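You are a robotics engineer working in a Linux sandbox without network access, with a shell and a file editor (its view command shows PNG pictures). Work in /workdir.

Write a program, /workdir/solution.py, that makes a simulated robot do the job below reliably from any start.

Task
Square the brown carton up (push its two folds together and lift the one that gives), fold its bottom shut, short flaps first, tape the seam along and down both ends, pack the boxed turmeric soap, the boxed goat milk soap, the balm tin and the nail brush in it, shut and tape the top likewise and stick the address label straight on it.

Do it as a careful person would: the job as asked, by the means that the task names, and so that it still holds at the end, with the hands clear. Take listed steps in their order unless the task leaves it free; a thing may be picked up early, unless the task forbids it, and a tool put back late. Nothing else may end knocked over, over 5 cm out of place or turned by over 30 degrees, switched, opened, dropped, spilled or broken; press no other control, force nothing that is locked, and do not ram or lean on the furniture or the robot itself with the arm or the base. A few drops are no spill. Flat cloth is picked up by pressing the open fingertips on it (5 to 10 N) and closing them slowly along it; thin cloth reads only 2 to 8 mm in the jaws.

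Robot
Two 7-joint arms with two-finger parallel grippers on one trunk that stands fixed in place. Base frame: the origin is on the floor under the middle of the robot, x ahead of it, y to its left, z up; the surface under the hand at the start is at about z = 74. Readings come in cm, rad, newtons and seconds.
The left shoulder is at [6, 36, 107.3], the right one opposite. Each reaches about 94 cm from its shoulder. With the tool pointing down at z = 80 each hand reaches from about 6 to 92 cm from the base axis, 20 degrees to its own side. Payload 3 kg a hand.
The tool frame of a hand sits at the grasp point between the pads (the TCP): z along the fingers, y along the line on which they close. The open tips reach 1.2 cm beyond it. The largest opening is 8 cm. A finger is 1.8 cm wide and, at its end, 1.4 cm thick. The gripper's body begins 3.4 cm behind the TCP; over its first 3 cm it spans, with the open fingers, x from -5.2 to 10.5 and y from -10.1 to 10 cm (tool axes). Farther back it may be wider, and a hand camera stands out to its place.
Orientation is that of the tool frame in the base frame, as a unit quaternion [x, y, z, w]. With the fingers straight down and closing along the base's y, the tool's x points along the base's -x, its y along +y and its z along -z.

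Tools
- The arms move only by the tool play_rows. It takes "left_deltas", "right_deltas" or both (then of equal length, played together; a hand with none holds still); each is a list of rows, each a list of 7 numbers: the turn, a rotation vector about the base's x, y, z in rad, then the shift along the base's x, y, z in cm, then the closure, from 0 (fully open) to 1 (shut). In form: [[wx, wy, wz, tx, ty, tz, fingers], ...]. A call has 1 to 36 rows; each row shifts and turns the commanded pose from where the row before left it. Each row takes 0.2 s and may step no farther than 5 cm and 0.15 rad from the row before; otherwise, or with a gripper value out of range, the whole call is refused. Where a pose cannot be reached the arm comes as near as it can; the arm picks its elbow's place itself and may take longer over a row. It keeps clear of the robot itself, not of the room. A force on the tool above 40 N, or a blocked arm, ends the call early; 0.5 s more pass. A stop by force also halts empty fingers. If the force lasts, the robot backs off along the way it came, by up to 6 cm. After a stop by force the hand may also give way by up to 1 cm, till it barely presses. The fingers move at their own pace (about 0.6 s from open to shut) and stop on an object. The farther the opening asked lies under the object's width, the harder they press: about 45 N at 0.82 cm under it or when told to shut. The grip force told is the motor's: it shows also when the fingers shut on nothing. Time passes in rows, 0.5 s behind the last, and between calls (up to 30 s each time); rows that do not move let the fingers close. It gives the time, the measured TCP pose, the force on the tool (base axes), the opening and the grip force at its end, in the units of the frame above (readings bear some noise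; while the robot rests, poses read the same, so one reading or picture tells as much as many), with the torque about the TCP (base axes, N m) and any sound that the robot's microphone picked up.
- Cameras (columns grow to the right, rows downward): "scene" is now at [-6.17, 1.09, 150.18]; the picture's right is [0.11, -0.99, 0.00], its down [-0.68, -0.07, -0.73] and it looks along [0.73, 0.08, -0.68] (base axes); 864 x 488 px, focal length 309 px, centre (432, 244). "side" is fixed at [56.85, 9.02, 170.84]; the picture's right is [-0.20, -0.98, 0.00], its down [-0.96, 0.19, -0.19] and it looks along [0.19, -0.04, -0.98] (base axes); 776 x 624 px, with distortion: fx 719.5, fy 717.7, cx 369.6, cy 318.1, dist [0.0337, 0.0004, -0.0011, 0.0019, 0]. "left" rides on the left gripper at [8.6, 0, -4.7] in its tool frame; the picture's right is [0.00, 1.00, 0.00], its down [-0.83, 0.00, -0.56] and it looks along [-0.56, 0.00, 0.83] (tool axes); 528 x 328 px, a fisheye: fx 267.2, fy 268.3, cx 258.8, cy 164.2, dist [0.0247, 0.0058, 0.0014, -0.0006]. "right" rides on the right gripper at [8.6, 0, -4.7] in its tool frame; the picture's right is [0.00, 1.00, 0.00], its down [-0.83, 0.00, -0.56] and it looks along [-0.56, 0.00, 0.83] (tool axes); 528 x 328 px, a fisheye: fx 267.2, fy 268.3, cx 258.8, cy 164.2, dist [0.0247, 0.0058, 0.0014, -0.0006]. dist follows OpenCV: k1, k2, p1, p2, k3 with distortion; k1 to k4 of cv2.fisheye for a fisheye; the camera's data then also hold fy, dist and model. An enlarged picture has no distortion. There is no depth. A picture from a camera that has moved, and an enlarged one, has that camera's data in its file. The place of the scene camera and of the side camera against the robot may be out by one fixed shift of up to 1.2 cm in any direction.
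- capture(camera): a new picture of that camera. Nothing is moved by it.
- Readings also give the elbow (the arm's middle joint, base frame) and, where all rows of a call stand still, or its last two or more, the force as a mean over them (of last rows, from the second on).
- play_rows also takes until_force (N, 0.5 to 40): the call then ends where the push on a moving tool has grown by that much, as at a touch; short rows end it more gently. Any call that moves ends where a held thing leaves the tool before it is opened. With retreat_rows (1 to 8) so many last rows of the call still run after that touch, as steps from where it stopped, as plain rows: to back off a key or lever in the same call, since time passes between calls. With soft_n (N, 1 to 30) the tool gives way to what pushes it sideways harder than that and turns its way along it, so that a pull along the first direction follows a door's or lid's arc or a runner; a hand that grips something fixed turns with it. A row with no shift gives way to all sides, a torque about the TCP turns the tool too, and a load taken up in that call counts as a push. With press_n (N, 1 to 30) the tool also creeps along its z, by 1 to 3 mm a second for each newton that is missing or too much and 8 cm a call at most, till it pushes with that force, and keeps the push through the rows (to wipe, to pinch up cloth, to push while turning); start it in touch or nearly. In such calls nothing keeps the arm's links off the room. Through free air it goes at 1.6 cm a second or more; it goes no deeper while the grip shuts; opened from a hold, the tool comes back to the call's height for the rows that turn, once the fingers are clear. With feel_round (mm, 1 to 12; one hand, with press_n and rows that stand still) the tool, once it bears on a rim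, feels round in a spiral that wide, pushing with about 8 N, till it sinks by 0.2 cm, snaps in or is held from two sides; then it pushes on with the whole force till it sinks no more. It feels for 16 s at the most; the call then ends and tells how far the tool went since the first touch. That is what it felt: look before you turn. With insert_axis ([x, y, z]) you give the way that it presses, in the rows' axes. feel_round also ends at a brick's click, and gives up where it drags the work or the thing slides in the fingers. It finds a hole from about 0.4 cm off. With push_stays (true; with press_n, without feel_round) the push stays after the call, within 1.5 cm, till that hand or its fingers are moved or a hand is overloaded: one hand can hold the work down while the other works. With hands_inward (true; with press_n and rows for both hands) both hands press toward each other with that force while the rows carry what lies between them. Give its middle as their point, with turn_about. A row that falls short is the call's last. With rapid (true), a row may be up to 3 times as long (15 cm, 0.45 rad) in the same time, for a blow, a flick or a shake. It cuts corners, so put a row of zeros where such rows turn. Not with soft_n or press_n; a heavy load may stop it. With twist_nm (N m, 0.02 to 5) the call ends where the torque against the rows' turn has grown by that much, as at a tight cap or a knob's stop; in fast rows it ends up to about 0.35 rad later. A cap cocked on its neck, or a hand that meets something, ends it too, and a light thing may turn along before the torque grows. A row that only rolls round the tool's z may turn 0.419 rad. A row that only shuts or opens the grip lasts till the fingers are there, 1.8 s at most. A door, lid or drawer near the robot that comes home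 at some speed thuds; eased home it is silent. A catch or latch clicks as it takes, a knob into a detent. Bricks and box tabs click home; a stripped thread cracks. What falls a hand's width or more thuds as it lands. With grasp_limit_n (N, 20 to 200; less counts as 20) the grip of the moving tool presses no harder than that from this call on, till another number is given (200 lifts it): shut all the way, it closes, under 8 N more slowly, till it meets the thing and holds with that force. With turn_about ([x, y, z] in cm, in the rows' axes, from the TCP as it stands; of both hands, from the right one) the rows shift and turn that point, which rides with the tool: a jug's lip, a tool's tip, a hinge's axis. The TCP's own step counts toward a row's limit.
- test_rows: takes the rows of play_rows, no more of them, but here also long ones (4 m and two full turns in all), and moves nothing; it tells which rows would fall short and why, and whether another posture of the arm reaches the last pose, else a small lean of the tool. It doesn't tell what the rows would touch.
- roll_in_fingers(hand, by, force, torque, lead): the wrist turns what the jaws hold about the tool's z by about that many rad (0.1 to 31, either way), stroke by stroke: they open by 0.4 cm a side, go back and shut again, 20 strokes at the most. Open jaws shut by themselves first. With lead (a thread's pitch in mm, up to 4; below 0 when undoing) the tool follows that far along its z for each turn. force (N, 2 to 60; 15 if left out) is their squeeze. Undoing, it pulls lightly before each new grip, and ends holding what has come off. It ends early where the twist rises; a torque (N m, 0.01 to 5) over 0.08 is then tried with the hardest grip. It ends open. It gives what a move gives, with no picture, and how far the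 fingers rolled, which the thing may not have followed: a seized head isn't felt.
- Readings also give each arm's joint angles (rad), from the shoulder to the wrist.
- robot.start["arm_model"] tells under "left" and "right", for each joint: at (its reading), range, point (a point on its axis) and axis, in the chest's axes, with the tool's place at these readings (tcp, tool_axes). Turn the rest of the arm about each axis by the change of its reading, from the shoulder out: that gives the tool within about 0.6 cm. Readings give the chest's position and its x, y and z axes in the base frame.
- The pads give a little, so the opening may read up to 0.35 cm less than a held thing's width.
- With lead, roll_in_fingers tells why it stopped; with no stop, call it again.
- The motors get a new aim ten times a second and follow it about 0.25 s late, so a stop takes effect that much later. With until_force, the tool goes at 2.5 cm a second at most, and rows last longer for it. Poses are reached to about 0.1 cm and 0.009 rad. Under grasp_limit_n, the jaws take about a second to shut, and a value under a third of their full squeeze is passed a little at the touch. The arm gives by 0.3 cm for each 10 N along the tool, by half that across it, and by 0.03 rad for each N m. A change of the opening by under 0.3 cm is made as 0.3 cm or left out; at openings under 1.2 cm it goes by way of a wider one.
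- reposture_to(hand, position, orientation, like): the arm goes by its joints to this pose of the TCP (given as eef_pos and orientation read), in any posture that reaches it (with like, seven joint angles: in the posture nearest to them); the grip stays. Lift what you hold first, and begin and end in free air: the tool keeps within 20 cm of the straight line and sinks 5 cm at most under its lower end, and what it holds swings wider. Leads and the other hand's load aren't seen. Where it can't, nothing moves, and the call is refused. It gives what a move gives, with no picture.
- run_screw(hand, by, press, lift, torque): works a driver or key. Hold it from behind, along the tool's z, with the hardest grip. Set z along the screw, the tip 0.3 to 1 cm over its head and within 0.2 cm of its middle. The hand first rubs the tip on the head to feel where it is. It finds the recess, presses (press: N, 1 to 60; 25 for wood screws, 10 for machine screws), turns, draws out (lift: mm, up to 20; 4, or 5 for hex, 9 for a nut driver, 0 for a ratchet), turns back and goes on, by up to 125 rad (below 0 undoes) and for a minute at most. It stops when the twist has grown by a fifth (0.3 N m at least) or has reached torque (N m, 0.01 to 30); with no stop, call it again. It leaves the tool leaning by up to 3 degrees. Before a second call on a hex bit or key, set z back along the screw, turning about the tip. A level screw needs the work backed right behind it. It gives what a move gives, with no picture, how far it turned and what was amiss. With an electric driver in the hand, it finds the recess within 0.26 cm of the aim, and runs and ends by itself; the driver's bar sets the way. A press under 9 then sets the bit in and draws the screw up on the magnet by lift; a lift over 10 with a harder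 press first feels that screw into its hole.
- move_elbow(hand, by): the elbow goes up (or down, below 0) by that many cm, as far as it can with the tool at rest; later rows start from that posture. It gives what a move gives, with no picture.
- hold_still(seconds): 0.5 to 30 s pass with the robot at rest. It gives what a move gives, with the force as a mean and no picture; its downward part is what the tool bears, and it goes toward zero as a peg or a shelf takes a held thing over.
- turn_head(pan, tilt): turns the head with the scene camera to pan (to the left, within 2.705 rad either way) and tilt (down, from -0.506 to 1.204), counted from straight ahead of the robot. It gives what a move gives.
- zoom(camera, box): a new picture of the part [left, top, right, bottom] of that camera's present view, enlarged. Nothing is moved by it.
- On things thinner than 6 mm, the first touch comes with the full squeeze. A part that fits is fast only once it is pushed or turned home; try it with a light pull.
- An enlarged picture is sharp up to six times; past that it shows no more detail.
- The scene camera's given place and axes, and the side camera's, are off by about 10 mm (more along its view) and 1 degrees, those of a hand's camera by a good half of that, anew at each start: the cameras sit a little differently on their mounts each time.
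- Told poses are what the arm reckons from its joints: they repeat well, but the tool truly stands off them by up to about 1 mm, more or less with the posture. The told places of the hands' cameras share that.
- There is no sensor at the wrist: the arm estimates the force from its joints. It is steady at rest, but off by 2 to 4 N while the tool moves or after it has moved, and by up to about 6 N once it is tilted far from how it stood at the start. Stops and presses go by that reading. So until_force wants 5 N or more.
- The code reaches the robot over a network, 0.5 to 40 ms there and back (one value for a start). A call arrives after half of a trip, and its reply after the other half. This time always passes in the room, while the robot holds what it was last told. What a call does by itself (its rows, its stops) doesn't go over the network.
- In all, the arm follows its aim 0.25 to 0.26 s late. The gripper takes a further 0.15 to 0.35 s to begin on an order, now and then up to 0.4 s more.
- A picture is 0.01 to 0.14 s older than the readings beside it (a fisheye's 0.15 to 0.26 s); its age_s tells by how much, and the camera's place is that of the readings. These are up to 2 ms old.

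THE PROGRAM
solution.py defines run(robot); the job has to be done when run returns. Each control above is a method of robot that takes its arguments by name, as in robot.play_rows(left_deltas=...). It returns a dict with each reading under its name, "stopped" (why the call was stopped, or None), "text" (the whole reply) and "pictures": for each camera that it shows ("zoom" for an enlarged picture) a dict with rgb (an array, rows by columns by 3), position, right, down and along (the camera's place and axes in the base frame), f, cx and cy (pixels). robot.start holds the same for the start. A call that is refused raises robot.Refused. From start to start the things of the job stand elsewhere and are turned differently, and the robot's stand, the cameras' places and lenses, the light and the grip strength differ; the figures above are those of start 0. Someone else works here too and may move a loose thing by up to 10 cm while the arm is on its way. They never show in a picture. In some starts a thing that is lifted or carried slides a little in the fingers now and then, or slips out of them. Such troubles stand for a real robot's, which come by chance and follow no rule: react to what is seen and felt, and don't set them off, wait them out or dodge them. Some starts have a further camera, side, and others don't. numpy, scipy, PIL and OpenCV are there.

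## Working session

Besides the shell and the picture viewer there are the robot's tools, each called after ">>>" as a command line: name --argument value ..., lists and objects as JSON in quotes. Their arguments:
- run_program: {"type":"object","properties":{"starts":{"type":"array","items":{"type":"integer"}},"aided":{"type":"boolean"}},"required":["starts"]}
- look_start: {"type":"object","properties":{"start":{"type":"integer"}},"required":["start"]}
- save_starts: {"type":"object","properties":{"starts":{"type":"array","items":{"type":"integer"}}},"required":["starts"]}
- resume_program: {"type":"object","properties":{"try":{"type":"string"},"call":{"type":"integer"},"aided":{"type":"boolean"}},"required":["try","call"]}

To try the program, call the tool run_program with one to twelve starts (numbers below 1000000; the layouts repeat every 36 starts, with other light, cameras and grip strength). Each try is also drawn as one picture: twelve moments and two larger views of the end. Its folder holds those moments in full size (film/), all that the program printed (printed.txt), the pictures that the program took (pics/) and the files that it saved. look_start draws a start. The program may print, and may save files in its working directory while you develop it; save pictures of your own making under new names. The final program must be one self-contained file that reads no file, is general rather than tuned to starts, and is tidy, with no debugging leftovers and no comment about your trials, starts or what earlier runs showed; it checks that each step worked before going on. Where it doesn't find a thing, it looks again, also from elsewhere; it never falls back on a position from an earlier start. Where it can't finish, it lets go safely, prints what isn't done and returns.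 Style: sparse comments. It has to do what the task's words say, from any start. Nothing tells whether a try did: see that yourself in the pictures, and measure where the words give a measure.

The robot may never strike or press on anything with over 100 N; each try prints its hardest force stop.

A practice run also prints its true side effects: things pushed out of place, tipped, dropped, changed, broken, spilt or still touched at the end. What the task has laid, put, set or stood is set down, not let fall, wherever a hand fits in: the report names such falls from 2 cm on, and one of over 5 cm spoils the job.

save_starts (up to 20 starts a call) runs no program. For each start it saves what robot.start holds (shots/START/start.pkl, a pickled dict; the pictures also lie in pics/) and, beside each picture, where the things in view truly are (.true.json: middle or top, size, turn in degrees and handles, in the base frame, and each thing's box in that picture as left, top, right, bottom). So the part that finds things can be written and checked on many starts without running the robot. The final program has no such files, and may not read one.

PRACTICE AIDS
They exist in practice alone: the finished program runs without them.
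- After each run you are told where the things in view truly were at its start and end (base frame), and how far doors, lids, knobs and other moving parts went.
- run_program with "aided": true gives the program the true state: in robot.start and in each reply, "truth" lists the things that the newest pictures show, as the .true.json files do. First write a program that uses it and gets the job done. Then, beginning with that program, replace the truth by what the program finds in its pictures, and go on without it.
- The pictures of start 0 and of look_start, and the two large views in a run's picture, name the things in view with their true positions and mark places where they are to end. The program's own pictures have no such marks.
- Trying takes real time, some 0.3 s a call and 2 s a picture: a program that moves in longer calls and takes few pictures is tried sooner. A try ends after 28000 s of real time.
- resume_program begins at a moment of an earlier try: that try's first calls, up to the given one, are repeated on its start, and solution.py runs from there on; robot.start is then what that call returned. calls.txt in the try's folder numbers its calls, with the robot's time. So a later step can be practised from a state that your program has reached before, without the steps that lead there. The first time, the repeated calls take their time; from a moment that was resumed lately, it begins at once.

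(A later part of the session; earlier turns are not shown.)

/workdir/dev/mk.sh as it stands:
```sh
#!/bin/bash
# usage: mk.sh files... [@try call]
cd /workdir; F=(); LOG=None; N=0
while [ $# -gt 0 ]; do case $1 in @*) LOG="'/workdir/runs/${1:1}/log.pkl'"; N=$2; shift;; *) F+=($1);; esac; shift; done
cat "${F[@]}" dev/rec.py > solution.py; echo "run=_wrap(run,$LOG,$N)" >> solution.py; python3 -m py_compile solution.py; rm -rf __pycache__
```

```bash
cd /workdir; wc -l src/*.py; cat dev/b.sh; cat src/a_base.py src/c_robot.py
```

```text
   76 src/a_base.py
  216 src/b_vision.py
  125 src/c_robot.py
  190 src/d_models.py
  389 src/e_job.py
  314 src/f_job.py
 1310 total
#!/bin/bash
cd /workdir; dev/mk.sh src/*.py dev/dbg.py "$@"
"""Erects a carton, tapes its bottom, packs it, tapes its top and labels it (cm, degrees, newtons)."""
import collections
import contextlib
import itertools

import cv2
import numpy as np
from scipy.spatial.transform import Rotation

X, Y, Z = np.eye(3)
HANDS = ('left', 'right')
SIDE = {'left': 1, 'right': -1}
TABLE, MAT = 74.0, 74.5
TIP = 1.2
CAMERA = np.array([8.6, 0, -4.7])
CAMERA_AXIS = np.array([-0.562, 0, 0.827])


class Failed(Exception):
    pass


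def vec(*values):
    return np.array(values, float)


def unit(v):
    return np.asarray(v, float) / np.linalg.norm(v)


def sin(deg):
    return np.sin(np.radians(deg))


def cos(deg):
    return np.cos(np.radians(deg))


def heading(deg):
    return vec(cos(deg), sin(deg), 0)


def rot(axis, deg):
    return Rotation.from_rotvec(unit(axis) * np.radians(deg)).as_matrix()


def at_height(p, z):
    return vec(p[0], p[1], z)


def wrap(deg, period=360):
    return (deg + period / 2) % period - period / 2


def frame(z, x):
    """Tool axes with the fingers along z and the camera towards x."""
    z = unit(z)
    x = unit(x - z * (z @ x))
    return np.column_stack([x, np.cross(z, x), z])


def tilted(d, tilt=0):
    """Fingers down, camera towards d, the camera's side raised by tilt."""
    return frame(d * sin(tilt) - Z * cos(tilt), d * cos(tilt) + Z * sin(tilt))


def viewing(target, d, tilt, distance):
    """Tool pose whose camera has the target in the middle of its picture."""
    R = tilted(d, tilt)
    return target - R @ (CAMERA + distance * CAMERA_AXIS), R, 0


def both(poses):
    return {h: [pose[h] for pose in poses] for h in HANDS}


# ---------------------------------------------------------------- motion

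def attitude(h, R):
    """A hand's lean from the vertical and the heading of its camera, unwrapped to the wrist's range (rad)."""
    axis = np.cross(-Z, R[:, 2])
    lean = axis / np.sinc(np.arccos(np.clip(-R[2, 2], -1, 1)) / np.pi)
    x = Rotation.from_rotvec(-lean).apply(R[:, 0])
    middle = 130 - 60 * SIDE[h] * R[1, 2]
    return np.r_[lean, np.radians(wrap(SIDE[h] * np.degrees(np.arctan2(x[1], x[0])) - middle) + middle)]


def axes(h, attitude):
    return Rotation.from_rotvec(attitude[:3]).as_matrix() @ tilted(heading(SIDE[h] * np.degrees(attitude[3])))


class Arms:
    """Drives both hands through waypoints (position, axes, closure) and keeps the commanded poses."""

    def __init__(self, robot):
        self.robot, self.reply = robot, robot.start
        self.pose, self.eyes, self.heard = {}, {}, set()
        for h in HANDS:
            self.pose[h] = (*self.measured(h), 1 - min(self.opening(h), 8) / 8)

    def measured(self, h):
        return np.array(self.reply[h + '_eef_pos']), Rotation.from_quat(self.reply[h + '_orientation']).as_matrix()

    def opening(self, h):
        return self.reply[h + '_width']

    def force(self, h):
        return np.array(self.reply[h + '_force'])

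    def torque(self, h):
        return np.array(self.reply[h + '_ft_torque'])

    def resync(self):
        self.pose = {h: (*self.measured(h), self.pose[h][2]) for h in HANDS}

    def go(self, left=None, right=None, speed=3.0, turn=0.148, **options):
        """Speed and turn are per row. A waypoint may leave parts out. False if the move was cut short."""
        paths = {h: [path] if isinstance(path, tuple) else path
                 for h, path in zip(HANDS, (left, right)) if path is not None}
        now = {h: self.pose[h] for h in paths}
        steps = []
        for i in range(max(map(len, paths.values()))):
            goal, begin, change = {}, {}, {}
            for h, path in paths.items():
                given = path[min(i, len(path) - 1)] + (None, None)
                goal[h] = tuple(old if new is None else new for old, new in zip(now[h], given))
                begin[h] = attitude(h, now[h][1])
                change[h] = attitude(h, goal[h][1]) - begin[h]
            need = max(max(np.linalg.norm(goal[h][0] - now[h][0]) / speed,
                           (np.linalg.norm(change[h][:3]) + abs(change[h][3])) / turn) for h in paths)
            count = max(1, int(np.ceil(need - 1e-6)))
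            for share in np.arange(1, count + 1) / count:
                steps.append({h: (now[h][0] + share * (goal[h][0] - now[h][0]),
                                  axes(h, begin[h] + share * change[h]), goal[h][2]) for h in paths})
            now = goal
        swinging = 'left' in paths and speed >= 2
        while steps:
            count = int(np.clip((47 - self.reply['left_elbow'][1]) / 2, 3, 36)) if swinging else 36
            if not self.play(steps[:count], options):
                return False
            if swinging and self.reply['left_elbow'][1] > 41:
                self.raise_elbow()
            steps = steps[count:]
        return True

    def play(self, steps, options):
        rows = {h + '_deltas': [] for h in steps[0]}
        for step in steps:
            for h, (p, R, closure) in step.items():
                spin = Rotation.from_matrix(R @ self.pose[h][1].T).as_rotvec()
                rows[h + '_deltas'].append([float(x) for x in (*spin, *(p - self.pose[h][0]), closure)])
                self.pose[h] = p, R, closure
        self.reply = self.robot.play_rows(**rows, **options)
        for line in self.reply['text'].splitlines():
            if line.startswith('heard:'):
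                self.heard.update(sound.strip() for sound in line[6:].split(','))
        stop = self.reply['stopped'] or ''
        if not stop and 'out of reach' not in self.reply['text']:
            return True
        self.resync()
        if 'passed its limit' in stop or 'blocked' in stop:
            raise Failed('a hand met something in its way')
        return False

    def rise(self, z, *hands):
        low = {h: (at_height(self.pose[h][0], z),) for h in hands or HANDS if self.pose[h][0][2] < z - 0.5}
        if low:
            self.go(**low)

    def reposture(self, h, p, R, like):
        self.reply = self.robot.reposture_to(hand=h, position=p.tolist(), like=like,
                                             orientation=Rotation.from_matrix(R).as_quat().tolist())
        self.resync()

    def raise_elbow(self):
        """Keeps the left elbow off the wall beside the table."""
        self.reply = self.robot.move_elbow(hand='left', by=15)

    def grip(self, h, closure, **options):
        return self.go(**{h: (None, None, closure)}, **options)

    def release(self, h, closure):
        self.go(**{h: [(None, None, closure)] * 5})

    def holds(self, h, width):
        return abs(self.opening(h) - width) < 0.45

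    def wait(self, seconds):
        self.reply = self.robot.hold_still(seconds=seconds)

    def look(self, *hands):
        self.wait(0.5)
        views = []
        for h in hands:
            shot = self.robot.capture(camera=h)['pictures'][h]
            if h not in self.eyes:
                self.eyes[h] = Eye(shot)
            views.append(View(self.eyes[h], shot, self.opening(h)))
        return views
```

```bash
cd /workdir; cat src/e_job.py
```

```text
# ---------------------------------------------------------------- the job

SEEN = 0.6
ASIDE = 3.75
PARKED = {h: (vec(54, 36 * SIDE[h], 104), tilted(-X), 0) for h in HANDS}
PACKING = (('turmeric soap', -2.5, 74.7, 25), ('goat milk soap', -2.5, 77.3, 22), ('balm tin', 4, 74.9, 15), ('nail brush', -2.2, 79.8, 15))
LEVEL_POSTURE = [0.78, 0.6, 0.06, 2.48, -2.31, 1.66, 0.4]


class Job:
    def __init__(self, robot):
        self.arms = Arms(robot)
        self.mats, self.goods, self.taken, self.packed = {}, {}, {}, set()
        self.edge = self.lying = self.box = self.feeder = self.slip = self.views = None

    def attempt(self, step):
        """Does a step; after a mishap it lets go, looks at the carton again and takes the step up anew."""
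        for tries in range(3):
            try:
                if tries and self.box:
                    self.find_box()
                elif tries and self.lying is not None and self.lying[3] > 12:
                    self.view_end(self.lying[3], 90, 55, 25)
                return step()
            except (Failed, self.arms.robot.Refused) as error:
                trouble = error
                self.let_go()
        raise Failed(trouble)

    def let_go(self):
        """Frees both hands, raises them and puts back what they have taken."""
        arms = self.arms
        arms.resync()
        top = self.box.top()[2] if self.box else TABLE + 10
        for h in sorted(HANDS, key=lambda h: h not in self.taken):
            with contextlib.suppress(Failed):
                p, R, closure = arms.pose[h]
                if h not in self.taken:
                    arms.release(h, min(closure, 0.6))
                    arms.go(**{h: (p - 5 * R[:, 2],)}, speed=1)
                arms.rise(top + (24 if h in self.taken else 17), h)
        for h in list(self.taken):
            with contextlib.suppress(Failed):
                self.put_back(h)

    # ---- looking

    def search(self, what, stations, locate):
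        """Looks from one station after the other till the thing is made out."""
        for station in stations:
            self.arms.go(**station)
            self.views = self.arms.look(*station)
            found, share = locate(self.views)
            if share > SEEN:
                return found
        raise Failed(f'the {what} cannot be seen')

    def search_with(self, h, what, middle, yaw, locate):
        stations = [{h: viewing(middle + shift * X, heading(SIDE[h] * (yaw + turn)), tilt, distance)}
                    for shift, turn, tilt, distance in ((0, 0, 22, 27), (-3, -35, 10, 36), (3, 20, 15, 38))]
        return self.search(what, stations, lambda views: locate(views, middle, 20))

    def find_lying(self, *angles):
        middle = at_height(self.lying, TABLE + 1) - 6 * Y + 8 * sin(angles[0]) * (Y + Z)
        stations = [{h: viewing(middle + 8 * SIDE[h] * Y, heading(yaw * SIDE[h]), 10, distance)[:2] + (1,) for h in HANDS}
                    for yaw, distance in ((110, 34), (85, 38), (135, 38))]
        self.lying = self.search('carton', stations, lambda views: locate_lying(views, self.lying[:3], angles))
        return self.lying

    def find_box(self, expected=(None,) * 4, hands=HANDS):
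        """Renews the standing carton's place. Each flap stands at its expected angle or still as it did."""
        box = self.box
        options = [[old] if new is None else [new, old] for new, old in zip(expected, box.x[4:])]
        guesses = [np.r_[box.x[:4], flaps] for flaps in itertools.product(*options)]
        middle = at_height(box.middle, max(box.height, UPRIGHT + 3))
        stations = [{h: viewing(middle, rot(Z, turn * SIDE[h]) @ box.v * SIDE[h], 0, distance)[:2] + (1,) for h in hands}
                    for turn, distance in ((0, 31), (20, 36), (-20, 36))]
        self.box = Carton(self.search('carton', stations, lambda views: locate_standing(views, guesses, box.height)), box.height)
        return self.box

    def view_end(self, *angles):
        middle = at_height(self.lying, TABLE + 7)
        stations = [{'left': viewing(middle, heading(yaw), tilt, distance)[:2] + (1,)}
                    for yaw, tilt, distance in ((100, 0, 36), (125, 0, 38), (70, 5, 38))]
        angles += (angles[0] - 15, angles[0] + 12)
        self.lying = self.search('carton', stations, lambda views: locate_lying(views, self.lying[:3], angles))

    def survey(self):
        """Measures how each hand camera sits, from views of the mat on its side, and finds the table's edge."""
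        arms, views = self.arms, {h: [] for h in HANDS}
        for h, size in MATS.items():
            def locate(seen):
                views[h] += seen
                return spot(seen, 'green', rectangle(*size), [MAT], vec(70, 32 * SIDE[h]), 18, gap=1.2)
            stations = [{h: (vec(x, y * SIDE[h], z), tilted(-X, 10), 0)} for x, y, z in ((56, 30, 106), (62, 24, 110), (52, 38, 110))]
            self.mats[h] = self.search('mat', stations, locate)
        for yaw, tilt, distance, forward, outward in ((265, 5, 33, 0, 0), (180, 25, 26, 0, -13), (95, 5, 33, 0, -2),
                                                      (95, 20, 25, -11, 0), (30, 25, 30, 0, 0), (150, 20, 24, 0, 0)):
            arms.go(**{h: viewing(at_height(self.mats[h], MAT) + vec(forward, outward * SIDE[h], 0),
                                  heading(yaw * SIDE[h]), tilt, distance) for h in HANDS}, speed=4)
            for h, view in zip(HANDS, arms.look(*HANDS)):
                views[h].append(view)
        for h, size in MATS.items():
            self.mats[h], share = fit(lambda x: [slab(x, *size, TABLE, MAT)], self.mats[h], (2, 2, 8), views[h], 'green',
                                      (20, 14, 9, 5, 3, 3), arms.eyes[h])
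            if share < 0.5:
                raise Failed('the views of the mat do not agree')
        self.edge = table_edge(views['left'] + views['right'])
        self.lying = vec(self.edge + 16, (self.mats['left'][1] + self.mats['right'][1]) / 2 + 5, 0, 0)

    # ---- squaring up

    def slide_to_edge(self):
        """Drags the flat carton between the mats, its near flaps beyond the table's edge."""
        arms, mat = self.arms, self.mats['left']
        x, slope = self.edge + 9.1, np.tan(np.radians(wrap(mat[2], 90)))
        goal = vec(x, mat[1] - 12 * np.hypot(1, slope) + (x - mat[0]) * slope - 4 * abs(slope) - 14, 0, 0)

        def tips(pose, up):
            a, p = heading(pose[2] + 90), at_height(pose, TABLE + up)
            return {'left': (p + 5 * a + 2 * Z, tilted(a), 1), 'right': (p - 15 * a + 2.45 * Z, tilted(-a), 1)}

        for _ in range(5):
            pose = self.find_lying(2)
            if (np.abs(pose - goal)[:3] < (0.8, 0.8, 3)).all() or pose[3] > 12:
                return
            arms.go(**tips(pose, 8))
            seen, share = fit(lying_solids, pose, (2, 2, 6, 1), arms.look(*HANDS), 'brown')
            if share > 0.5 and np.linalg.norm(seen[:2] - pose[:2]) < 1.5:
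                arms.go(**tips(pose, 0.7), speed=1.5)
                arms.go(**tips(pose, -0.9), speed=0.4)
                arms.go(**tips(goal, -0.9), speed=0.7, turn=0.04)
                self.lying = goal
            arms.rise(TABLE + 8)
        raise Failed('the flat carton does not slide to the edge')

    def open_folds(self):
        """Pushes the two folds together and lifts the right one, which gives."""
        arms = self.arms
        for squeeze in (1.3, 1.5, 1.7, 1.7):
            self.slide_to_edge()
            middle, c, a = at_height(self.lying, TABLE), heading(self.lying[2]), heading(self.lying[2] + 90)

            def left(push, up=0):
                R = rot(c, -8) @ tilted(a)
                return middle + (11 - push) * a + (0.28 + up) * Z - R @ vec(-0.9, 0, TIP), R, 0.4

            def right(push, up=0, lean=8):
                R = rot(c, lean) @ tilted(-a)
                return middle - (26 - push) * a + (0.82 + up) * Z - R @ vec(-0.9, 0, TIP), R, 0.4

            def arc(angle, push=0):
                return right(SHORT * (1 - cos(angle)) + push, SHORT * sin(angle) - 0.12)

            if self.lying[3] < 12:
                arms.go([left(-0.9, 3), left(-0.9, 0.5), left(-0.9)], [right(-1, up, -8) for up in (3, 0.3, -0.2)], speed=2)
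                arms.go(left(-0.6), right(-0.6), speed=1)
                arms.go([left(0.4), left(0.5), left(squeeze)], [right(0.4), right(0.5, 1.5), right(squeeze, 1.5)], speed=0.3)
                arms.go(left(0.1), arc(8, 0.4), speed=0.5)
                arms.go(right=[arc(angle) for angle in range(12, 53, 4)], speed=1.1)
                arms.wait(6)
                arms.go(right=[arc(angle) for angle in range(48, 19, -4)] + [arc(18, -2)], speed=1.1)
                arms.go(left(-0.7, 2), right(-2.3, 8), speed=1.5)
                arms.rise(TABLE + 18)
            if self.find_lying(22, 35, 10, 2)[3] > 12:
                return
        raise Failed('the carton does not open')

    def square(self):
        """Bends the walls past the right angle, by a near flap, till they rest square."""
        arms, peak = self.arms, 135
        arms.reposture('right', vec(self.edge - 7, self.lying[1] - 16, TABLE + 20), frame(X, heading(-90) * cos(60) + Z * sin(60)), LEVEL_POSTURE)
        for _ in range(6):
            middle, c, a = at_height(self.lying, TABLE), heading(self.lying[2]), heading(self.lying[2] + 90)
            angle = self.lying[3]
            if abs(angle - 90) < 1.8:
                return

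            def pinch(angle, back=0, aside=0, closure=1):
                wall, out = Z * sin(angle) - a * cos(angle), a * sin(angle) + Z * cos(angle)
                p = middle + (aside - LONG / 2) * a + CARD * Z + 4 * wall - CARD / 2 * out - (11.2 + back) * c
                return p, frame(c, wall), closure

            p, R, _ = pinch(angle, 5)
            arms.go(PARKED['left'], [(at_height(p, max(p[2], TABLE + 10)), R, 0.65), (p,)])
            arms.go(right=pinch(angle, closure=0.65), speed=1)
            arms.grip('right', 1)
            held = arms.opening('right') > 0.08
            if held:
                if angle > 70:
                    peak = min(peak + 1.4 * (90 - angle), 150) if angle < 90 else 90 - 40 - 1.4 * (angle - 90)
                arms.go(right=[pinch(x) for x in np.linspace(angle, peak, int(abs(peak - angle) / 6) + 2)], turn=0.12)
                arms.wait(12)
                arms.go(right=[pinch(x) for x in np.linspace(peak, 90, 8)] + [pinch(90, 0, -3 * (angle < 70))], speed=1, turn=0.1)
                self.lying = self.lying - np.r_[3 * (angle < 70) * a[:2], 0, 0]
            p, R, _ = arms.pose['right']
            arms.release('right', 0.6)
            arms.go(right=(p - 5 * c,))
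            self.view_end(90 if held else angle)
        raise Failed('the carton does not stay square')

    def stand_up(self):
        """Takes the uppermost near flap and sets the sleeve on its far end."""
        if self.box:
            return
        arms = self.arms
        goal = vec(self.edge + 12.4, -4, BOTTOM_UP - 0.1)
        for _ in range(3):
            middle, c, a = at_height(self.lying, TABLE), heading(self.lying[2]), heading(self.lying[2] + 90)
            shear = -SHORT * cos(self.lying[3]) * a
            p, R, centre = middle + shear - 11 * c + 15.5 * Z, frame(c, -a), middle + shear / 2 + 7.85 * Z
            arms.go(PARKED['left'], (p - 4.5 * c, R, 0.5))
            arms.go(right=(p,), speed=1.2)
            arms.grip('right', 1)

            def carry(place, share):
                turned = rot(Z, (-108 - self.lying[2]) * share ** 2) @ rot(a, 90 * share)
                return place + turned @ (p - centre), turned @ R

            if arms.opening('right') > 0.08:
                arms.go(right=carry(centre + 3 * Z, 0), speed=1)
            if arms.opening('right') > 0.08:
                break
            arms.release('right', 0.4)
            arms.go(right=(arms.pose['right'][0] - 5 * c,))
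            self.view_end(90)
        else:
            raise Failed('the carton cannot be lifted')
        path = [carry(centre + (goal - centre) * s + (3 + 5 * np.sin(np.pi * s)) * Z, s) for s in np.linspace(0, 1, 13)[1:]]
        arms.go(right=path, speed=2, turn=0.14)
        self.box = Carton([*goal[:2], -18, 180 - self.lying[3], 0, 0, 0, 0], BOTTOM_UP)
        arms.go(right=[carry(goal + up * Z, 1) for up in (1.2, 0.1)], speed=0.7)
        arms.release('right', 0.5)
        arms.rise(BOTTOM_UP + 19)
        self.find_box()

    # ---- flaps

    def over_short_flaps(self, inward, up):
        """Each hand's outer fingertip at a short flap, from its hinge: the left hand's near, the right hand's far."""
        box, poses = self.box, {}
        for h, lean in (('left', 18), ('right', 0)):
            n = SIDE[h] * box.u
            turned = rot(np.cross(Z, n), -lean)
            tip = box.top(0, 0, up - 0.55) + (inward - 11.2) * n
            poses[h] = tip + turned @ (TIP * Z - 4 * n), turned @ tilted(SIDE[h] * box.v), 0
        return poses

    def outside_long_flaps(self, angle, reach, slope=38, gap=1.35):
        """Both hands' fingertips beside the long flaps when these are folded in by an angle."""
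        box, poses = self.box, {}
        for h in HANDS:
            out = SIDE[h] * box.v
            R = frame(-out * cos(slope) - Z * sin(slope), out * sin(slope) - Z * cos(slope))
            tip = box.top(-2, 0, reach * cos(angle) + gap * sin(angle) - 0.2) + (7.67 - reach * sin(angle) + gap * cos(angle)) * out
            poses[h] = tip - 0.3 * R[:, 2], R, 0.4
        return poses

    def circle_round(self, *poses):
        """Takes both hands between the carton's sides and its ends without their meeting."""
        box, arms = self.box, self.arms
        wide = {h: (box.top(-9 * SIDE[h], 13 * SIDE[h], 14), tilted(SIDE[h] * box.v)) for h in HANDS}
        arms.go(**both([wide, *poses]))

    def draw_in(self, side):
        """Tips the far (1) or near (-1) short flap inward, with a fingertip on its edge."""
        arms, box = self.arms, self.box

        def on_edge(angle, reach=7.25):
            return box.top(side * (11.2 - 7.5 * sin(angle)), 0, reach * cos(angle) - 0.55 + TIP), tilted(-box.v), 1

        start = box.short_flaps[int(side < 0)]
        p, R, _ = on_edge(start)
        arms.go((box.top(-8, 22, 16),), [(at_height(p, box.height + 17), R, 1), on_edge(start, 9)])
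        arms.go(right=[on_edge(angle) for angle in (*np.linspace(start, 30, 7), 40, 50, 60, 68)], speed=0.6)
        arms.wait(1)
        arms.rise(box.height + 17)
        self.find_box((38, None)[::side] + (None, None))

    def crease_short_flaps(self):
        """Presses both flaps well past the level, so that they spring back to it."""
        arms, over = self.arms, self.over_short_flaps
        self.circle_round(over(1.6, 10))
        arms.go(**over(1.6, 7.5))
        path = ((1.7, 5.4), (2.7, 4.4), (2.8, 2), (2.6, 0), (2.2, -2), (1.6, -3.8))
        arms.go(**both([over(*point) for point in path]), speed=0.6)
        arms.wait(4)
        arms.go(**both([over(2.2, -1), over(2.2, 10)]), speed=1.5)
        self.circle_round()
        self.box.short_flaps[:] = 85
        self.find_box()

    def fold_short_flaps(self):
        for _ in range(8):
            far, near = self.box.short_flaps
            if min(far, near) > 55:
                return
            if min(far, near) < 22:
                self.draw_in(-1 if near < 22 else 1)
            else:
                self.crease_short_flaps()
        raise Failed('the short flaps do not fold')

    def fold_long_flaps(self):
        arms, beside = self.arms, self.outside_long_flaps
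        for _ in range(3):
            arms.raise_elbow()
            if min(self.box.long_flaps) < -15:
                arms.go(**beside(0, 12, 80, 9.5))
                arms.raise_elbow()
                arms.go(**beside(0, 2.5, 80, 9.5), speed=2)
                arms.go(**both([beside(0, 2.8, 80, 6), beside(0, 4.5, 70, 3.4), beside(0, 5.5, 50, 1.9), beside(0, 5.5)]), speed=0.6)
            else:
                arms.go(**beside(0, 11, gap=10))
                arms.raise_elbow()
                arms.go(**beside(0, 5.5, gap=2.5))
            path = ((15, 5.5), (30, 5.2), (50, 4.5), (70, 4), (80, 3.6), (94, 3.6))
            arms.go(**both([beside(*point) for point in path]), speed=0.5)
            arms.wait(4)
            arms.go(**both([beside(60, 4.5), beside(30, 5, gap=3), beside(20, 7, gap=8)]), speed=1.5)
            if min(self.find_box((None, None, 50, 50)).long_flaps) > 35:
                return
        raise Failed('the long flaps do not fold')

    def spread_flaps(self):
        """Bends the upper flaps outward, to make room for a hand."""
        arms, box = self.arms, self.box
        self.circle_round(self.over_short_flaps(3, 11))
        arms.go(**self.over_short_flaps(2.6, 6.2), speed=2)
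        arms.go(**both([self.over_short_flaps(1.4, 6.2), self.over_short_flaps(-1.6, 5)]), speed=0.6)
        arms.wait(2)
        arms.go(**both([self.over_short_flaps(1.4, 6.2), self.over_short_flaps(2.6, 12)]), speed=1.5)
        self.circle_round()

        def inside(angle, reach, gap):
            poses = self.outside_long_flaps(-angle, reach, 85, -gap)
            return {h: (p + 2 * box.u - 0.2 * R[:, 2], R, 0.6) for h, (p, R, _) in poses.items()}

        for _ in range(3):
            arms.go(**both([inside(0, 12, 2.2), inside(0, 6.3, 2.2)]), speed=2)
            path = [inside(angle, 6, 1.1) for angle in (5, 20, 40, 60)] + [inside(angle, 5.6, 1) for angle in (80, 100)]
            arms.go(**both(path), speed=0.7)
            arms.wait(4)
            arms.go(**both([inside(70, 5.6, 1.5), inside(45, 6, 2), inside(20, 14, 2)]), speed=1.2)
            box = self.find_box((None, None, -55, -55))
            if max(box.long_flaps) < -40:
                return
        raise Failed('the long flaps do not stay open')

    def turn_over(self):
        """Clasps the carton between both hands and rolls it onto its bottom in two quarter turns."""
        arms, box = self.arms, self.box
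        if box.height == UPRIGHT:
            return

        def clasp(middle, pitch, half, slope):
            down = box.u * sin(pitch) - Z * cos(pitch)
            poses = {}
            for h in HANDS:
                out = SIDE[h] * box.v
                R = frame(down * sin(slope) - out * cos(slope), -out * sin(slope) - down * cos(slope))
                poses[h] = middle + half * out - R @ vec(0.9, 0, TIP), R, 0.55
            return poses

        corners = np.array([(along, up) for along in (-11.35, 11.35) for up in (7.4, -10)])
        middle = at_height(box.middle, TABLE + 10)
        arms.raise_elbow()
        arms.go(**clasp(middle + 12 * Z, 20, 15, 9))
        arms.raise_elbow()
        for pitch, slope, begin, goal in ((48, 9, 0, vec(self.edge + 10, -3, 0)), (68, 20, 90, vec(self.edge + 13, -4, 0))):
            arms.go(**clasp(middle, pitch, 9.2, slope))
            arms.go(**clasp(middle, pitch, 7.55, slope), speed=0.3)
            path = []
            for share in np.linspace(0, 1, 10):
                lowest = (corners @ vec(-sin(begin + 90 * share), cos(begin + 90 * share))).min()
                place = at_height(middle + (goal - middle) * share, TABLE - lowest + 1.5)
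                path.append(clasp(place, pitch - 90 * share, 7.55, slope))
            arms.go(**both(path), speed=1.2, turn=0.1)
            middle = place - 1.5 * Z
            if begin:
                self.box = Carton([*middle[:2], box.x[2], 180 - box.x[3], 0, 0, 0, 0], UPRIGHT)
            arms.go(**both([clasp(middle, pitch - 90, half, slope) for half in (7.55, 9.2)]), speed=0.4)
        arms.go(**both([clasp(middle + 5 * Z, -15, 12, 20), clasp(middle + 20 * Z, 0, 18, 40)]))
        unturned = Carton([*self.find_box().x[:4], 90, 90, 90, 90], BOTTOM_UP)
        if taped(self.views, unturned, (-10, -9, -8, 8, 9, 10), 0):
            self.box = unturned
            raise Failed('the carton does not turn over')
```

```bash
cd /workdir; cat src/f_job.py
```

```text
    # ---- picking things up

    def lift(self, h, pose, width, squeeze):
        """Grips the thing under the hand and raises it a little; lets go again if it doesn't come along."""
        arms, (p, R, closure) = self.arms, pose
        if arms.go(**{h: [(p + 4 * Z, R), (p,)]}, speed=1, until_force=12):
            self.taken[h] = pose
            arms.grip(h, 1, grasp_limit_n=squeeze)
            if arms.holds(h, width):
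                arms.go(**{h: (p + 4 * Z,)}, speed=0.6)
                if arms.holds(h, width):
                    return True
                if arms.opening(h) > 0.5:
                    arms.go(**{h: (p,)}, speed=0.6, until_force=8)
            arms.release(h, closure)
            del self.taken[h]
        return False

    def put_back(self, h):
        arms, (p, R, closure) = self.arms, self.taken[h]
        if arms.opening(h) > 0.5:
            arms.go(**{h: [(at_height(p, 99), R), (p + 10 * Z,)]}, speed=2.5)
            arms.go(**{h: (p + 3 * Z,)}, speed=1.5)
            arms.go(**{h: (p + 0.05 * Z,)}, speed=0.5, until_force=10)
        arms.release(h, closure)
        del self.taken[h]
        arms.rise(TABLE + 22, h)

    # ---- taping

    def take_gun(self):
        arms = self.arms
        for _ in range(5):
            gun = self.search_with('right', 'tape gun', at_height(self.mats['right'], 77), 170, locate_gun)
            arms.go(right=(at_height(gun, 84.4), tilted(-heading(gun[2])), 0.2))
            seen, share = fit(gun_solids, gun, (1, 1, 5), arms.look('right'), 'red', FINE)
            if share > 0.5 and np.linalg.norm(seen[:2] - gun[:2]) < 1:
                if self.lift('right', (at_height(seen, 77.4), tilted(-heading(seen[2])), 0.2), HANDLE, 200):
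                    return
            arms.rise(TABLE + 18, 'right')
        raise Failed('the tape gun cannot be taken')

    def fetch_gun(self):
        """Brings the gun upright beside the carton and sees how it sits in the fingers."""
        arms = self.arms
        for _ in range(4):
            self.slip = np.zeros(3)
            self.take_gun()
            p, R = self.gun_at(15, 7, 90)
            arms.go(right=[(vec(64, -36, 102),), (p - 16 * self.box.v, R)], speed=2.5)
            self.find_box(hands=('left',))
            p, R = arms.measured('right')
            arms.go(viewing(p + 4 * Z, unit(self.box.v - self.box.u), -40, 26))
            self.slip, share = locate_held_gun(arms.look('left'), p, R)
            if arms.holds('right', HANDLE) and share > 0.5 and (np.abs(self.slip) < (1.2, 0.8, 9)).all():
                return
            self.put_back('right')
        raise Failed('the tape gun does not stay in the fingers')

    def gun_at(self, along, up, slope):
        """The right hand's pose with the gun's roller there and its handle raised by slope."""
        box = self.box
        nose, face = box.u * cos(slope) - Z * sin(slope), box.u * sin(slope) + Z * cos(slope)
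        return allowing_for(self.slip, box.top(along, 0, up) - 18.3 * nose + 3.45 * face, frame(box.v, -nose))

    def meet_wall(self, side, start, up, slope):
        """Feels with the roller for the far (1) or near (-1) wall; gives where it bears on it."""
        arms, twists = self.arms, []
        for along in np.arange(start, start - 2.6, -0.25):
            arms.go(right=self.gun_at(side * along, up, slope), speed=0.3)
            twists.append(-side * arms.torque('right') @ self.box.v)
            if twists[-1] - min(twists) > 0.4:
                return side * along
        raise Failed('the tape gun does not meet the wall')

    def roll(self, path, up, idle):
        """Rolls along the seam and keeps the push near 10 N; gives the height that it has come to."""
        for along, slope in path:
            self.arms.go(right=self.gun_at(along, up, slope), speed=0.7)
            if not HANDLE - 0.45 < self.arms.opening('right') < HANDLE + 0.12:
                raise Failed('the tape gun catches on the carton')
            up += np.clip(0.02 * (self.arms.force('right')[2] - idle - 10), -0.2, 0.3)
        return up

    def lay_strip(self):
        """Rolls up the far wall, along the seam and down the near wall, while the left hand holds the flaps."""
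        arms, box, gun = self.arms, self.box, self.gun_at

        def astride(up):
            R = rot(box.v, -35) @ tilted(-box.u)
            return box.top(-3, 0, up) - R @ vec(0.9, 0, TIP), R, 0

        def aside(along, across, up):
            R = frame(-box.v * cos(55) - Z * sin(55), box.v * sin(55) - Z * cos(55))
            return box.top(along, across, up) - R @ vec(0.9, 0, TIP), R, 0.5

        arms.go(astride(8))
        arms.go(astride(-1.2), speed=0.6)
        arms.go(right=[gun(15.5, 5, 90), gun(15, -4.2, 94)], speed=1.5)
        idle = arms.force('right')[2]
        far = self.meet_wall(1, 13.7, -4.2, 94) - 0.45
        arms.go(right=[gun(far, -4.2, 94), gun(far, -0.9, 94)], speed=0.4)
        corner = ((0.5, -0.2, 94), (0.5, 0.8, 93), (-0.5, 1.3, 90), (-1.5, 1.3, 86))
        arms.go(right=[gun(far + ahead, up, slope) for ahead, up, slope in corner], speed=0.4)
        for up in np.arange(1, -0.2, -0.15):
            arms.go(right=gun(far - 1.5, up, 86), speed=0.3)
            if arms.force('right')[2] - idle > 6:
                break
        up = self.roll(((9, 86), (7.8, 86), (6.5, 86)), up, idle)
        arms.go(astride(2), speed=0.7)
        arms.go([(astride(4)[0] + 6 * box.v - box.u,), aside(-2, 11, 4), aside(0, 5.8, 1.5)])
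        arms.go(aside(0, 5.8, -0.8), speed=0.5)
        up = self.roll(((5.5, 86), (2, 82), (-2, 76), (-6, 68), (-9.5, 61)), up, idle) - 0.75
        corner = ((-10.8, 0.8, 62), (-11.9, 1, 58), (-12.8, 0.3, 45), (-13.3, -1, 28))
        arms.go(right=[gun(along, up + height, slope) for along, height, slope in corner], speed=0.6, turn=0.08)
        near = self.meet_wall(-1, 13, -1, 28)
        arms.go(right=[gun(near + 0.15, -1, 28), gun(near + 0.15, -5.6, 28)], speed=0.5)
        arms.heard.clear()
        for slope in (42, 47, 51, 54, 57, 60):
            arms.go(right=gun(near + 0.15, -5.6, slope), speed=0.5, turn=0.06)
            if 'snap' in arms.heard:
                break
        arms.go(right=gun(-16, -5, slope), speed=0.6)
        p, R = gun(-16, -2, slope)
        arms.go([aside(0, 7, 3), aside(-3, 16, 10)], (p - 14 * box.v + 5 * box.u, R), speed=2)
        arms.go(right=(vec(60, -38, 100), tilted(-X)), speed=2.5)

    def tape(self):
        arms = self.arms
        self.fetch_gun()
        self.lay_strip()
        self.put_back('right')
        box = self.box
        arms.go(viewing(box.top(-11, 0, -3), -box.u, -25, 24), viewing(box.top(11.3, 0, -3), rot(Z, -50) @ box.u, -12, 19))
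        near, far = arms.look(*HANDS)
        box.short_flaps[:] = 90
        box = self.find_box((None, None, 90, 90))
        down = np.linspace(1, 3.6, 7)
        if min(box.long_flaps) < 65 or not taped([near, far, *self.views], box, np.arange(-10, 11), 0):
            raise Failed('the seam is not taped shut')
        if not (taped([near], box, -11.3, down) and taped([far], box, 11.3, down)):
            raise Failed('the tape does not reach down both ends')
        box.long_flaps[:] = 90

    # ---- packing

    def find_good(self, name):
        """Also renews the places of the goods that stand round it."""
        def locate(*where):
            found = {other: locate_good(other, *where) for other in GOODS if other not in self.packed}
            self.goods.update({other: x for other, (x, share) in found.items() if share > SEEN})
            return found[name]
        return self.search_with('left', name, at_height(self.mats['left'], MAT + 2), 200, locate)

    def grasp(self, name, x, tilt):
        """The way of taking one of the goods that keeps the hand farthest from the things round it."""
        good, box = GOODS[name], self.box
        obstacles = [(self.feeder, 12, 11.8, FEEDER), (box.x, 25, 29, box.height + 10), (vec(60, 72, 0), 80, 40, 200)]
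        obstacles += [(other, 8.4, 5.6, MAT + 2.9) for key, other in self.goods.items() if key not in {name} | self.packed]
        p = at_height(x, x[3] + good.height - good.depth)
        yaws = range(0, 300, 15) if name == 'balm tin' else [yaw for yaw in x[2] + np.arange(-180, 361, 180) if -10 < yaw < 300]
        options = [(p, rot(heading(yaw), lean) @ tilted(heading(yaw), tilt), 1 - min(good.width + 2.2, 8) / 8)
                   for yaw in yaws for lean in (0, 10, -10, 18, -18)]
        scores = [min(clearance(pose, obstacles), 1.5) - 0.04 * abs(np.degrees(np.arcsin(pose[1][2, 1]))) for pose in options]
        return options[np.argmax(scores)]

    def take_good(self, name, tilt):
        arms, good = self.arms, GOODS[name]
        for _ in range(5):
            x = self.find_good(name)
            p, R, closure = self.grasp(name, x, tilt)
            arms.go([(p + 14 * Z, R, closure), (p + 7 * Z,)])
            seen, share = fit(good.solids, x, (0.6, 0.6, 5, 0.2), arms.look('left'), good.tone, FINE)
            if share > 0.4 and np.linalg.norm(seen[:2] - x[:2]) < 1 and self.lift('left', (p, R, closure), good.width, 20):
                return
            arms.rise(TABLE + 20, 'left')
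        raise Failed(f'the {name} cannot be taken')

    def stow(self, name, across, base, tilt):
        """Sets the held thing down in the carton; False if it has slipped or doesn't get down there."""
        arms, good = self.arms, GOODS[name]
        arms.rise(95.5, 'left')
        arms.go((at_height(self.box.top(0, across), 95.5), tilted(np.sign(across) * self.box.v, tilt)))
        x, share = locate_standing(arms.look(*HANDS), [self.box.x], UPRIGHT)
        if share > SEEN:
            self.box = Carton(x, UPRIGHT)
        if not arms.holds('left', good.width):
            return False
        p = at_height(self.box.top(0, across), base + good.height - good.depth)
        arms.go((at_height(p, 89), tilted(np.sign(across) * self.box.v, tilt)), speed=2)
        arms.go((p,), speed=1, until_force=8)
        if arms.pose['left'][0][2] > p[2] + 1.5:
            arms.rise(98, 'left')
            return False
        if 'soap' in name:
            arms.go((arms.pose['left'][0] - 1.2 * self.box.v,), speed=0.4)
        arms.release('left', self.taken.pop('left')[2])
        self.packed.add(name)
        arms.go([(arms.pose['left'][0] + 4 * Z,), (at_height(p, 98),)], speed=1.5)
        return True

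    def pack(self):
        """Stacks the soaps and the brush against the right wall and stands the tin beside them."""
        arms = self.arms
        arms.go(PARKED['left'], viewing(self.box.top(), -self.box.v, -20, 38))
        arms.raise_elbow()
        label = self.find_label()
        self.feeder = label[:3] + np.r_[2.6 * heading(label[2])[:2], 0]
        for name, across, base, tilt in PACKING:
            for _ in range(4):
                if name not in self.packed:
                    self.take_good(name, tilt)
                    if not self.stow(name, across, base, tilt):
                        self.put_back('left')
            if name not in self.packed:
                raise Failed(f'the {name} does not go in')
        arms.grip('left', 0, grasp_limit_n=200)
        self.find_box()

    # ---- labelling

    def find_label(self):
        middle = vec(self.mats['left'][0] + 18, self.mats['left'][1] - 7, FEEDER)
        return self.search_with('left', 'label', middle, 180, locate_label)

    @staticmethod
    def pinching(tip, ahead, slope, closure=1):
        """A hand's pose for holding a sheet by its faces, the fingers pointing ahead and down by slope."""
        R = frame(ahead * cos(slope) - Z * sin(slope), np.cross(ahead, Z))
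        return tip - TIP * R[:, 2], R, closure

    def take_label(self):
        """Peels the label off its feeder, brings it over the carton and sees how it sits in the fingers."""
        arms = self.arms
        for _ in range(3):
            arms.go(right=PARKED['right'])
            x = self.find_label()

            def peeling(ahead, up, closure=1):
                return self.pinching(at_height(x, FEEDER + up) + (ahead - LABEL[0] / 2) * heading(x[2]), heading(x[2]), 44, closure)

            arms.go([peeling(-4, 8, 0.6), peeling(-2, 0.2, 0.6)])
            arms.go(peeling(1.55, 0.2, 0.6), speed=0.7)
            arms.go([peeling(1.55, 0.2, 0.8)] * 3 + [peeling(1.9, 1.3, 0.8)], speed=0.4)
            arms.go(peeling(2, 1.7))
            arms.grip('left', 1)
            arms.go([peeling(*point) for point in ((2.7, 4), (3, 7), (2, 10), (-4, 14))], speed=0.8)
            box = self.find_box(hands=('right',))
            watching = viewing(box.top(2.6, ASIDE, 11), rot(Z, -55) @ box.u, -20, 25)
            arms.go(self.pinching(box.top(-1, ASIDE, 14), box.u, 40), watching[:2] + (1,), speed=2)
            self.slip, share = locate_held_label(arms.look('right'), *arms.measured('left'))
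            if share > 0.5:
                return
        raise Failed('the label does not come off its feeder')

    def stick_label(self):
        """Lays the label on the left half of the top; the right hand pins its end while the left lets go."""
        self.take_label()
        arms, box = self.arms, self.box

        def laying(along, up, slope):
            return allowing_for(self.slip, *self.pinching(box.top(along, ASIDE, up), box.u, slope)[:2])

        def pressing(along, up, lean=1, across=ASIDE):
            R = frame(lean * (0.5 * box.v - 0.2 * box.u) - Z, box.u)
            return box.top(along, across, up + 0.7) - TIP * R[:, 2], R, 1

        arms.go(right=(box.top(8, -14, 14), tilted(box.u)))
        arms.go([laying(*point) for point in ((-1, 8, 45), (-1.5, 6.5, 45), (-3, 4, 47), (-3.6, 2.05, 47))], speed=0.6)
        arms.go(right=[pressing(8, 8, across=-4), pressing(4.2, 3)])
        arms.go(right=pressing(4.2, -0.7), speed=0.5)
        p, R, _ = arms.pose['left']
        apart = R[:, 1] * np.sign(R[2, 1])
        arms.go([(p + apart / 2, R, 0.87), (p + apart, R, 0.75)], speed=0.3)
        arms.go((p + apart - 5 * box.u + 0.5 * Z,), speed=0.4)
        arms.go((p + 8 * (Z + box.v - box.u),))
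        arms.go(PARKED['left'], pressing(4.2, 2))
        for along in (2, 0, -2.2, -4.4):
            arms.go(right=[pressing(along, 2, 0), pressing(along, 0.5, 0)], speed=1)
            arms.go(right=[pressing(along, -1.1, 0)] * 3 + [pressing(along, 2, 0)], speed=0.5)
        arms.rise(box.height + 20)

    def check_label(self):
        box = self.find_box()
        x, share = locate_label(self.views, box.top(0, ASIDE), 4, box.top()[2])
        if share < 0.5 or abs(wrap(x[2] - box.x[2], 180)) > 6:
            raise Failed('the label is not seen lying straight on the top')


def run(robot):
    job = Job(robot)
    steps = [('survey the table', job.survey),
             ('open the folds', job.open_folds),
             ('square the carton up', job.square),
             ('stand it on end', job.stand_up),
             ("fold the bottom's short flaps", job.fold_short_flaps),
             ("fold the bottom's long flaps", job.fold_long_flaps),
             ('tape the bottom', job.tape),
             ('turn the carton over', job.turn_over),
             ('spread the top flaps', job.spread_flaps),
             ('pack the goods', job.pack),
             ("fold the top's short flaps", job.fold_short_flaps),
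             ("fold the top's long flaps", job.fold_long_flaps),
             ('tape the top', job.tape),
             ('stick the label on', job.stick_label),
             ('check the label', job.check_label)]
    for i, (_, step) in enumerate(steps):
        try:
            job.attempt(step)
        except Failed as trouble:
            print(f'Stopped: {trouble}. Not done: {"; ".join(name for name, _ in steps[i:])}.')
            return
    print('The carton is packed, taped and labelled.')
```

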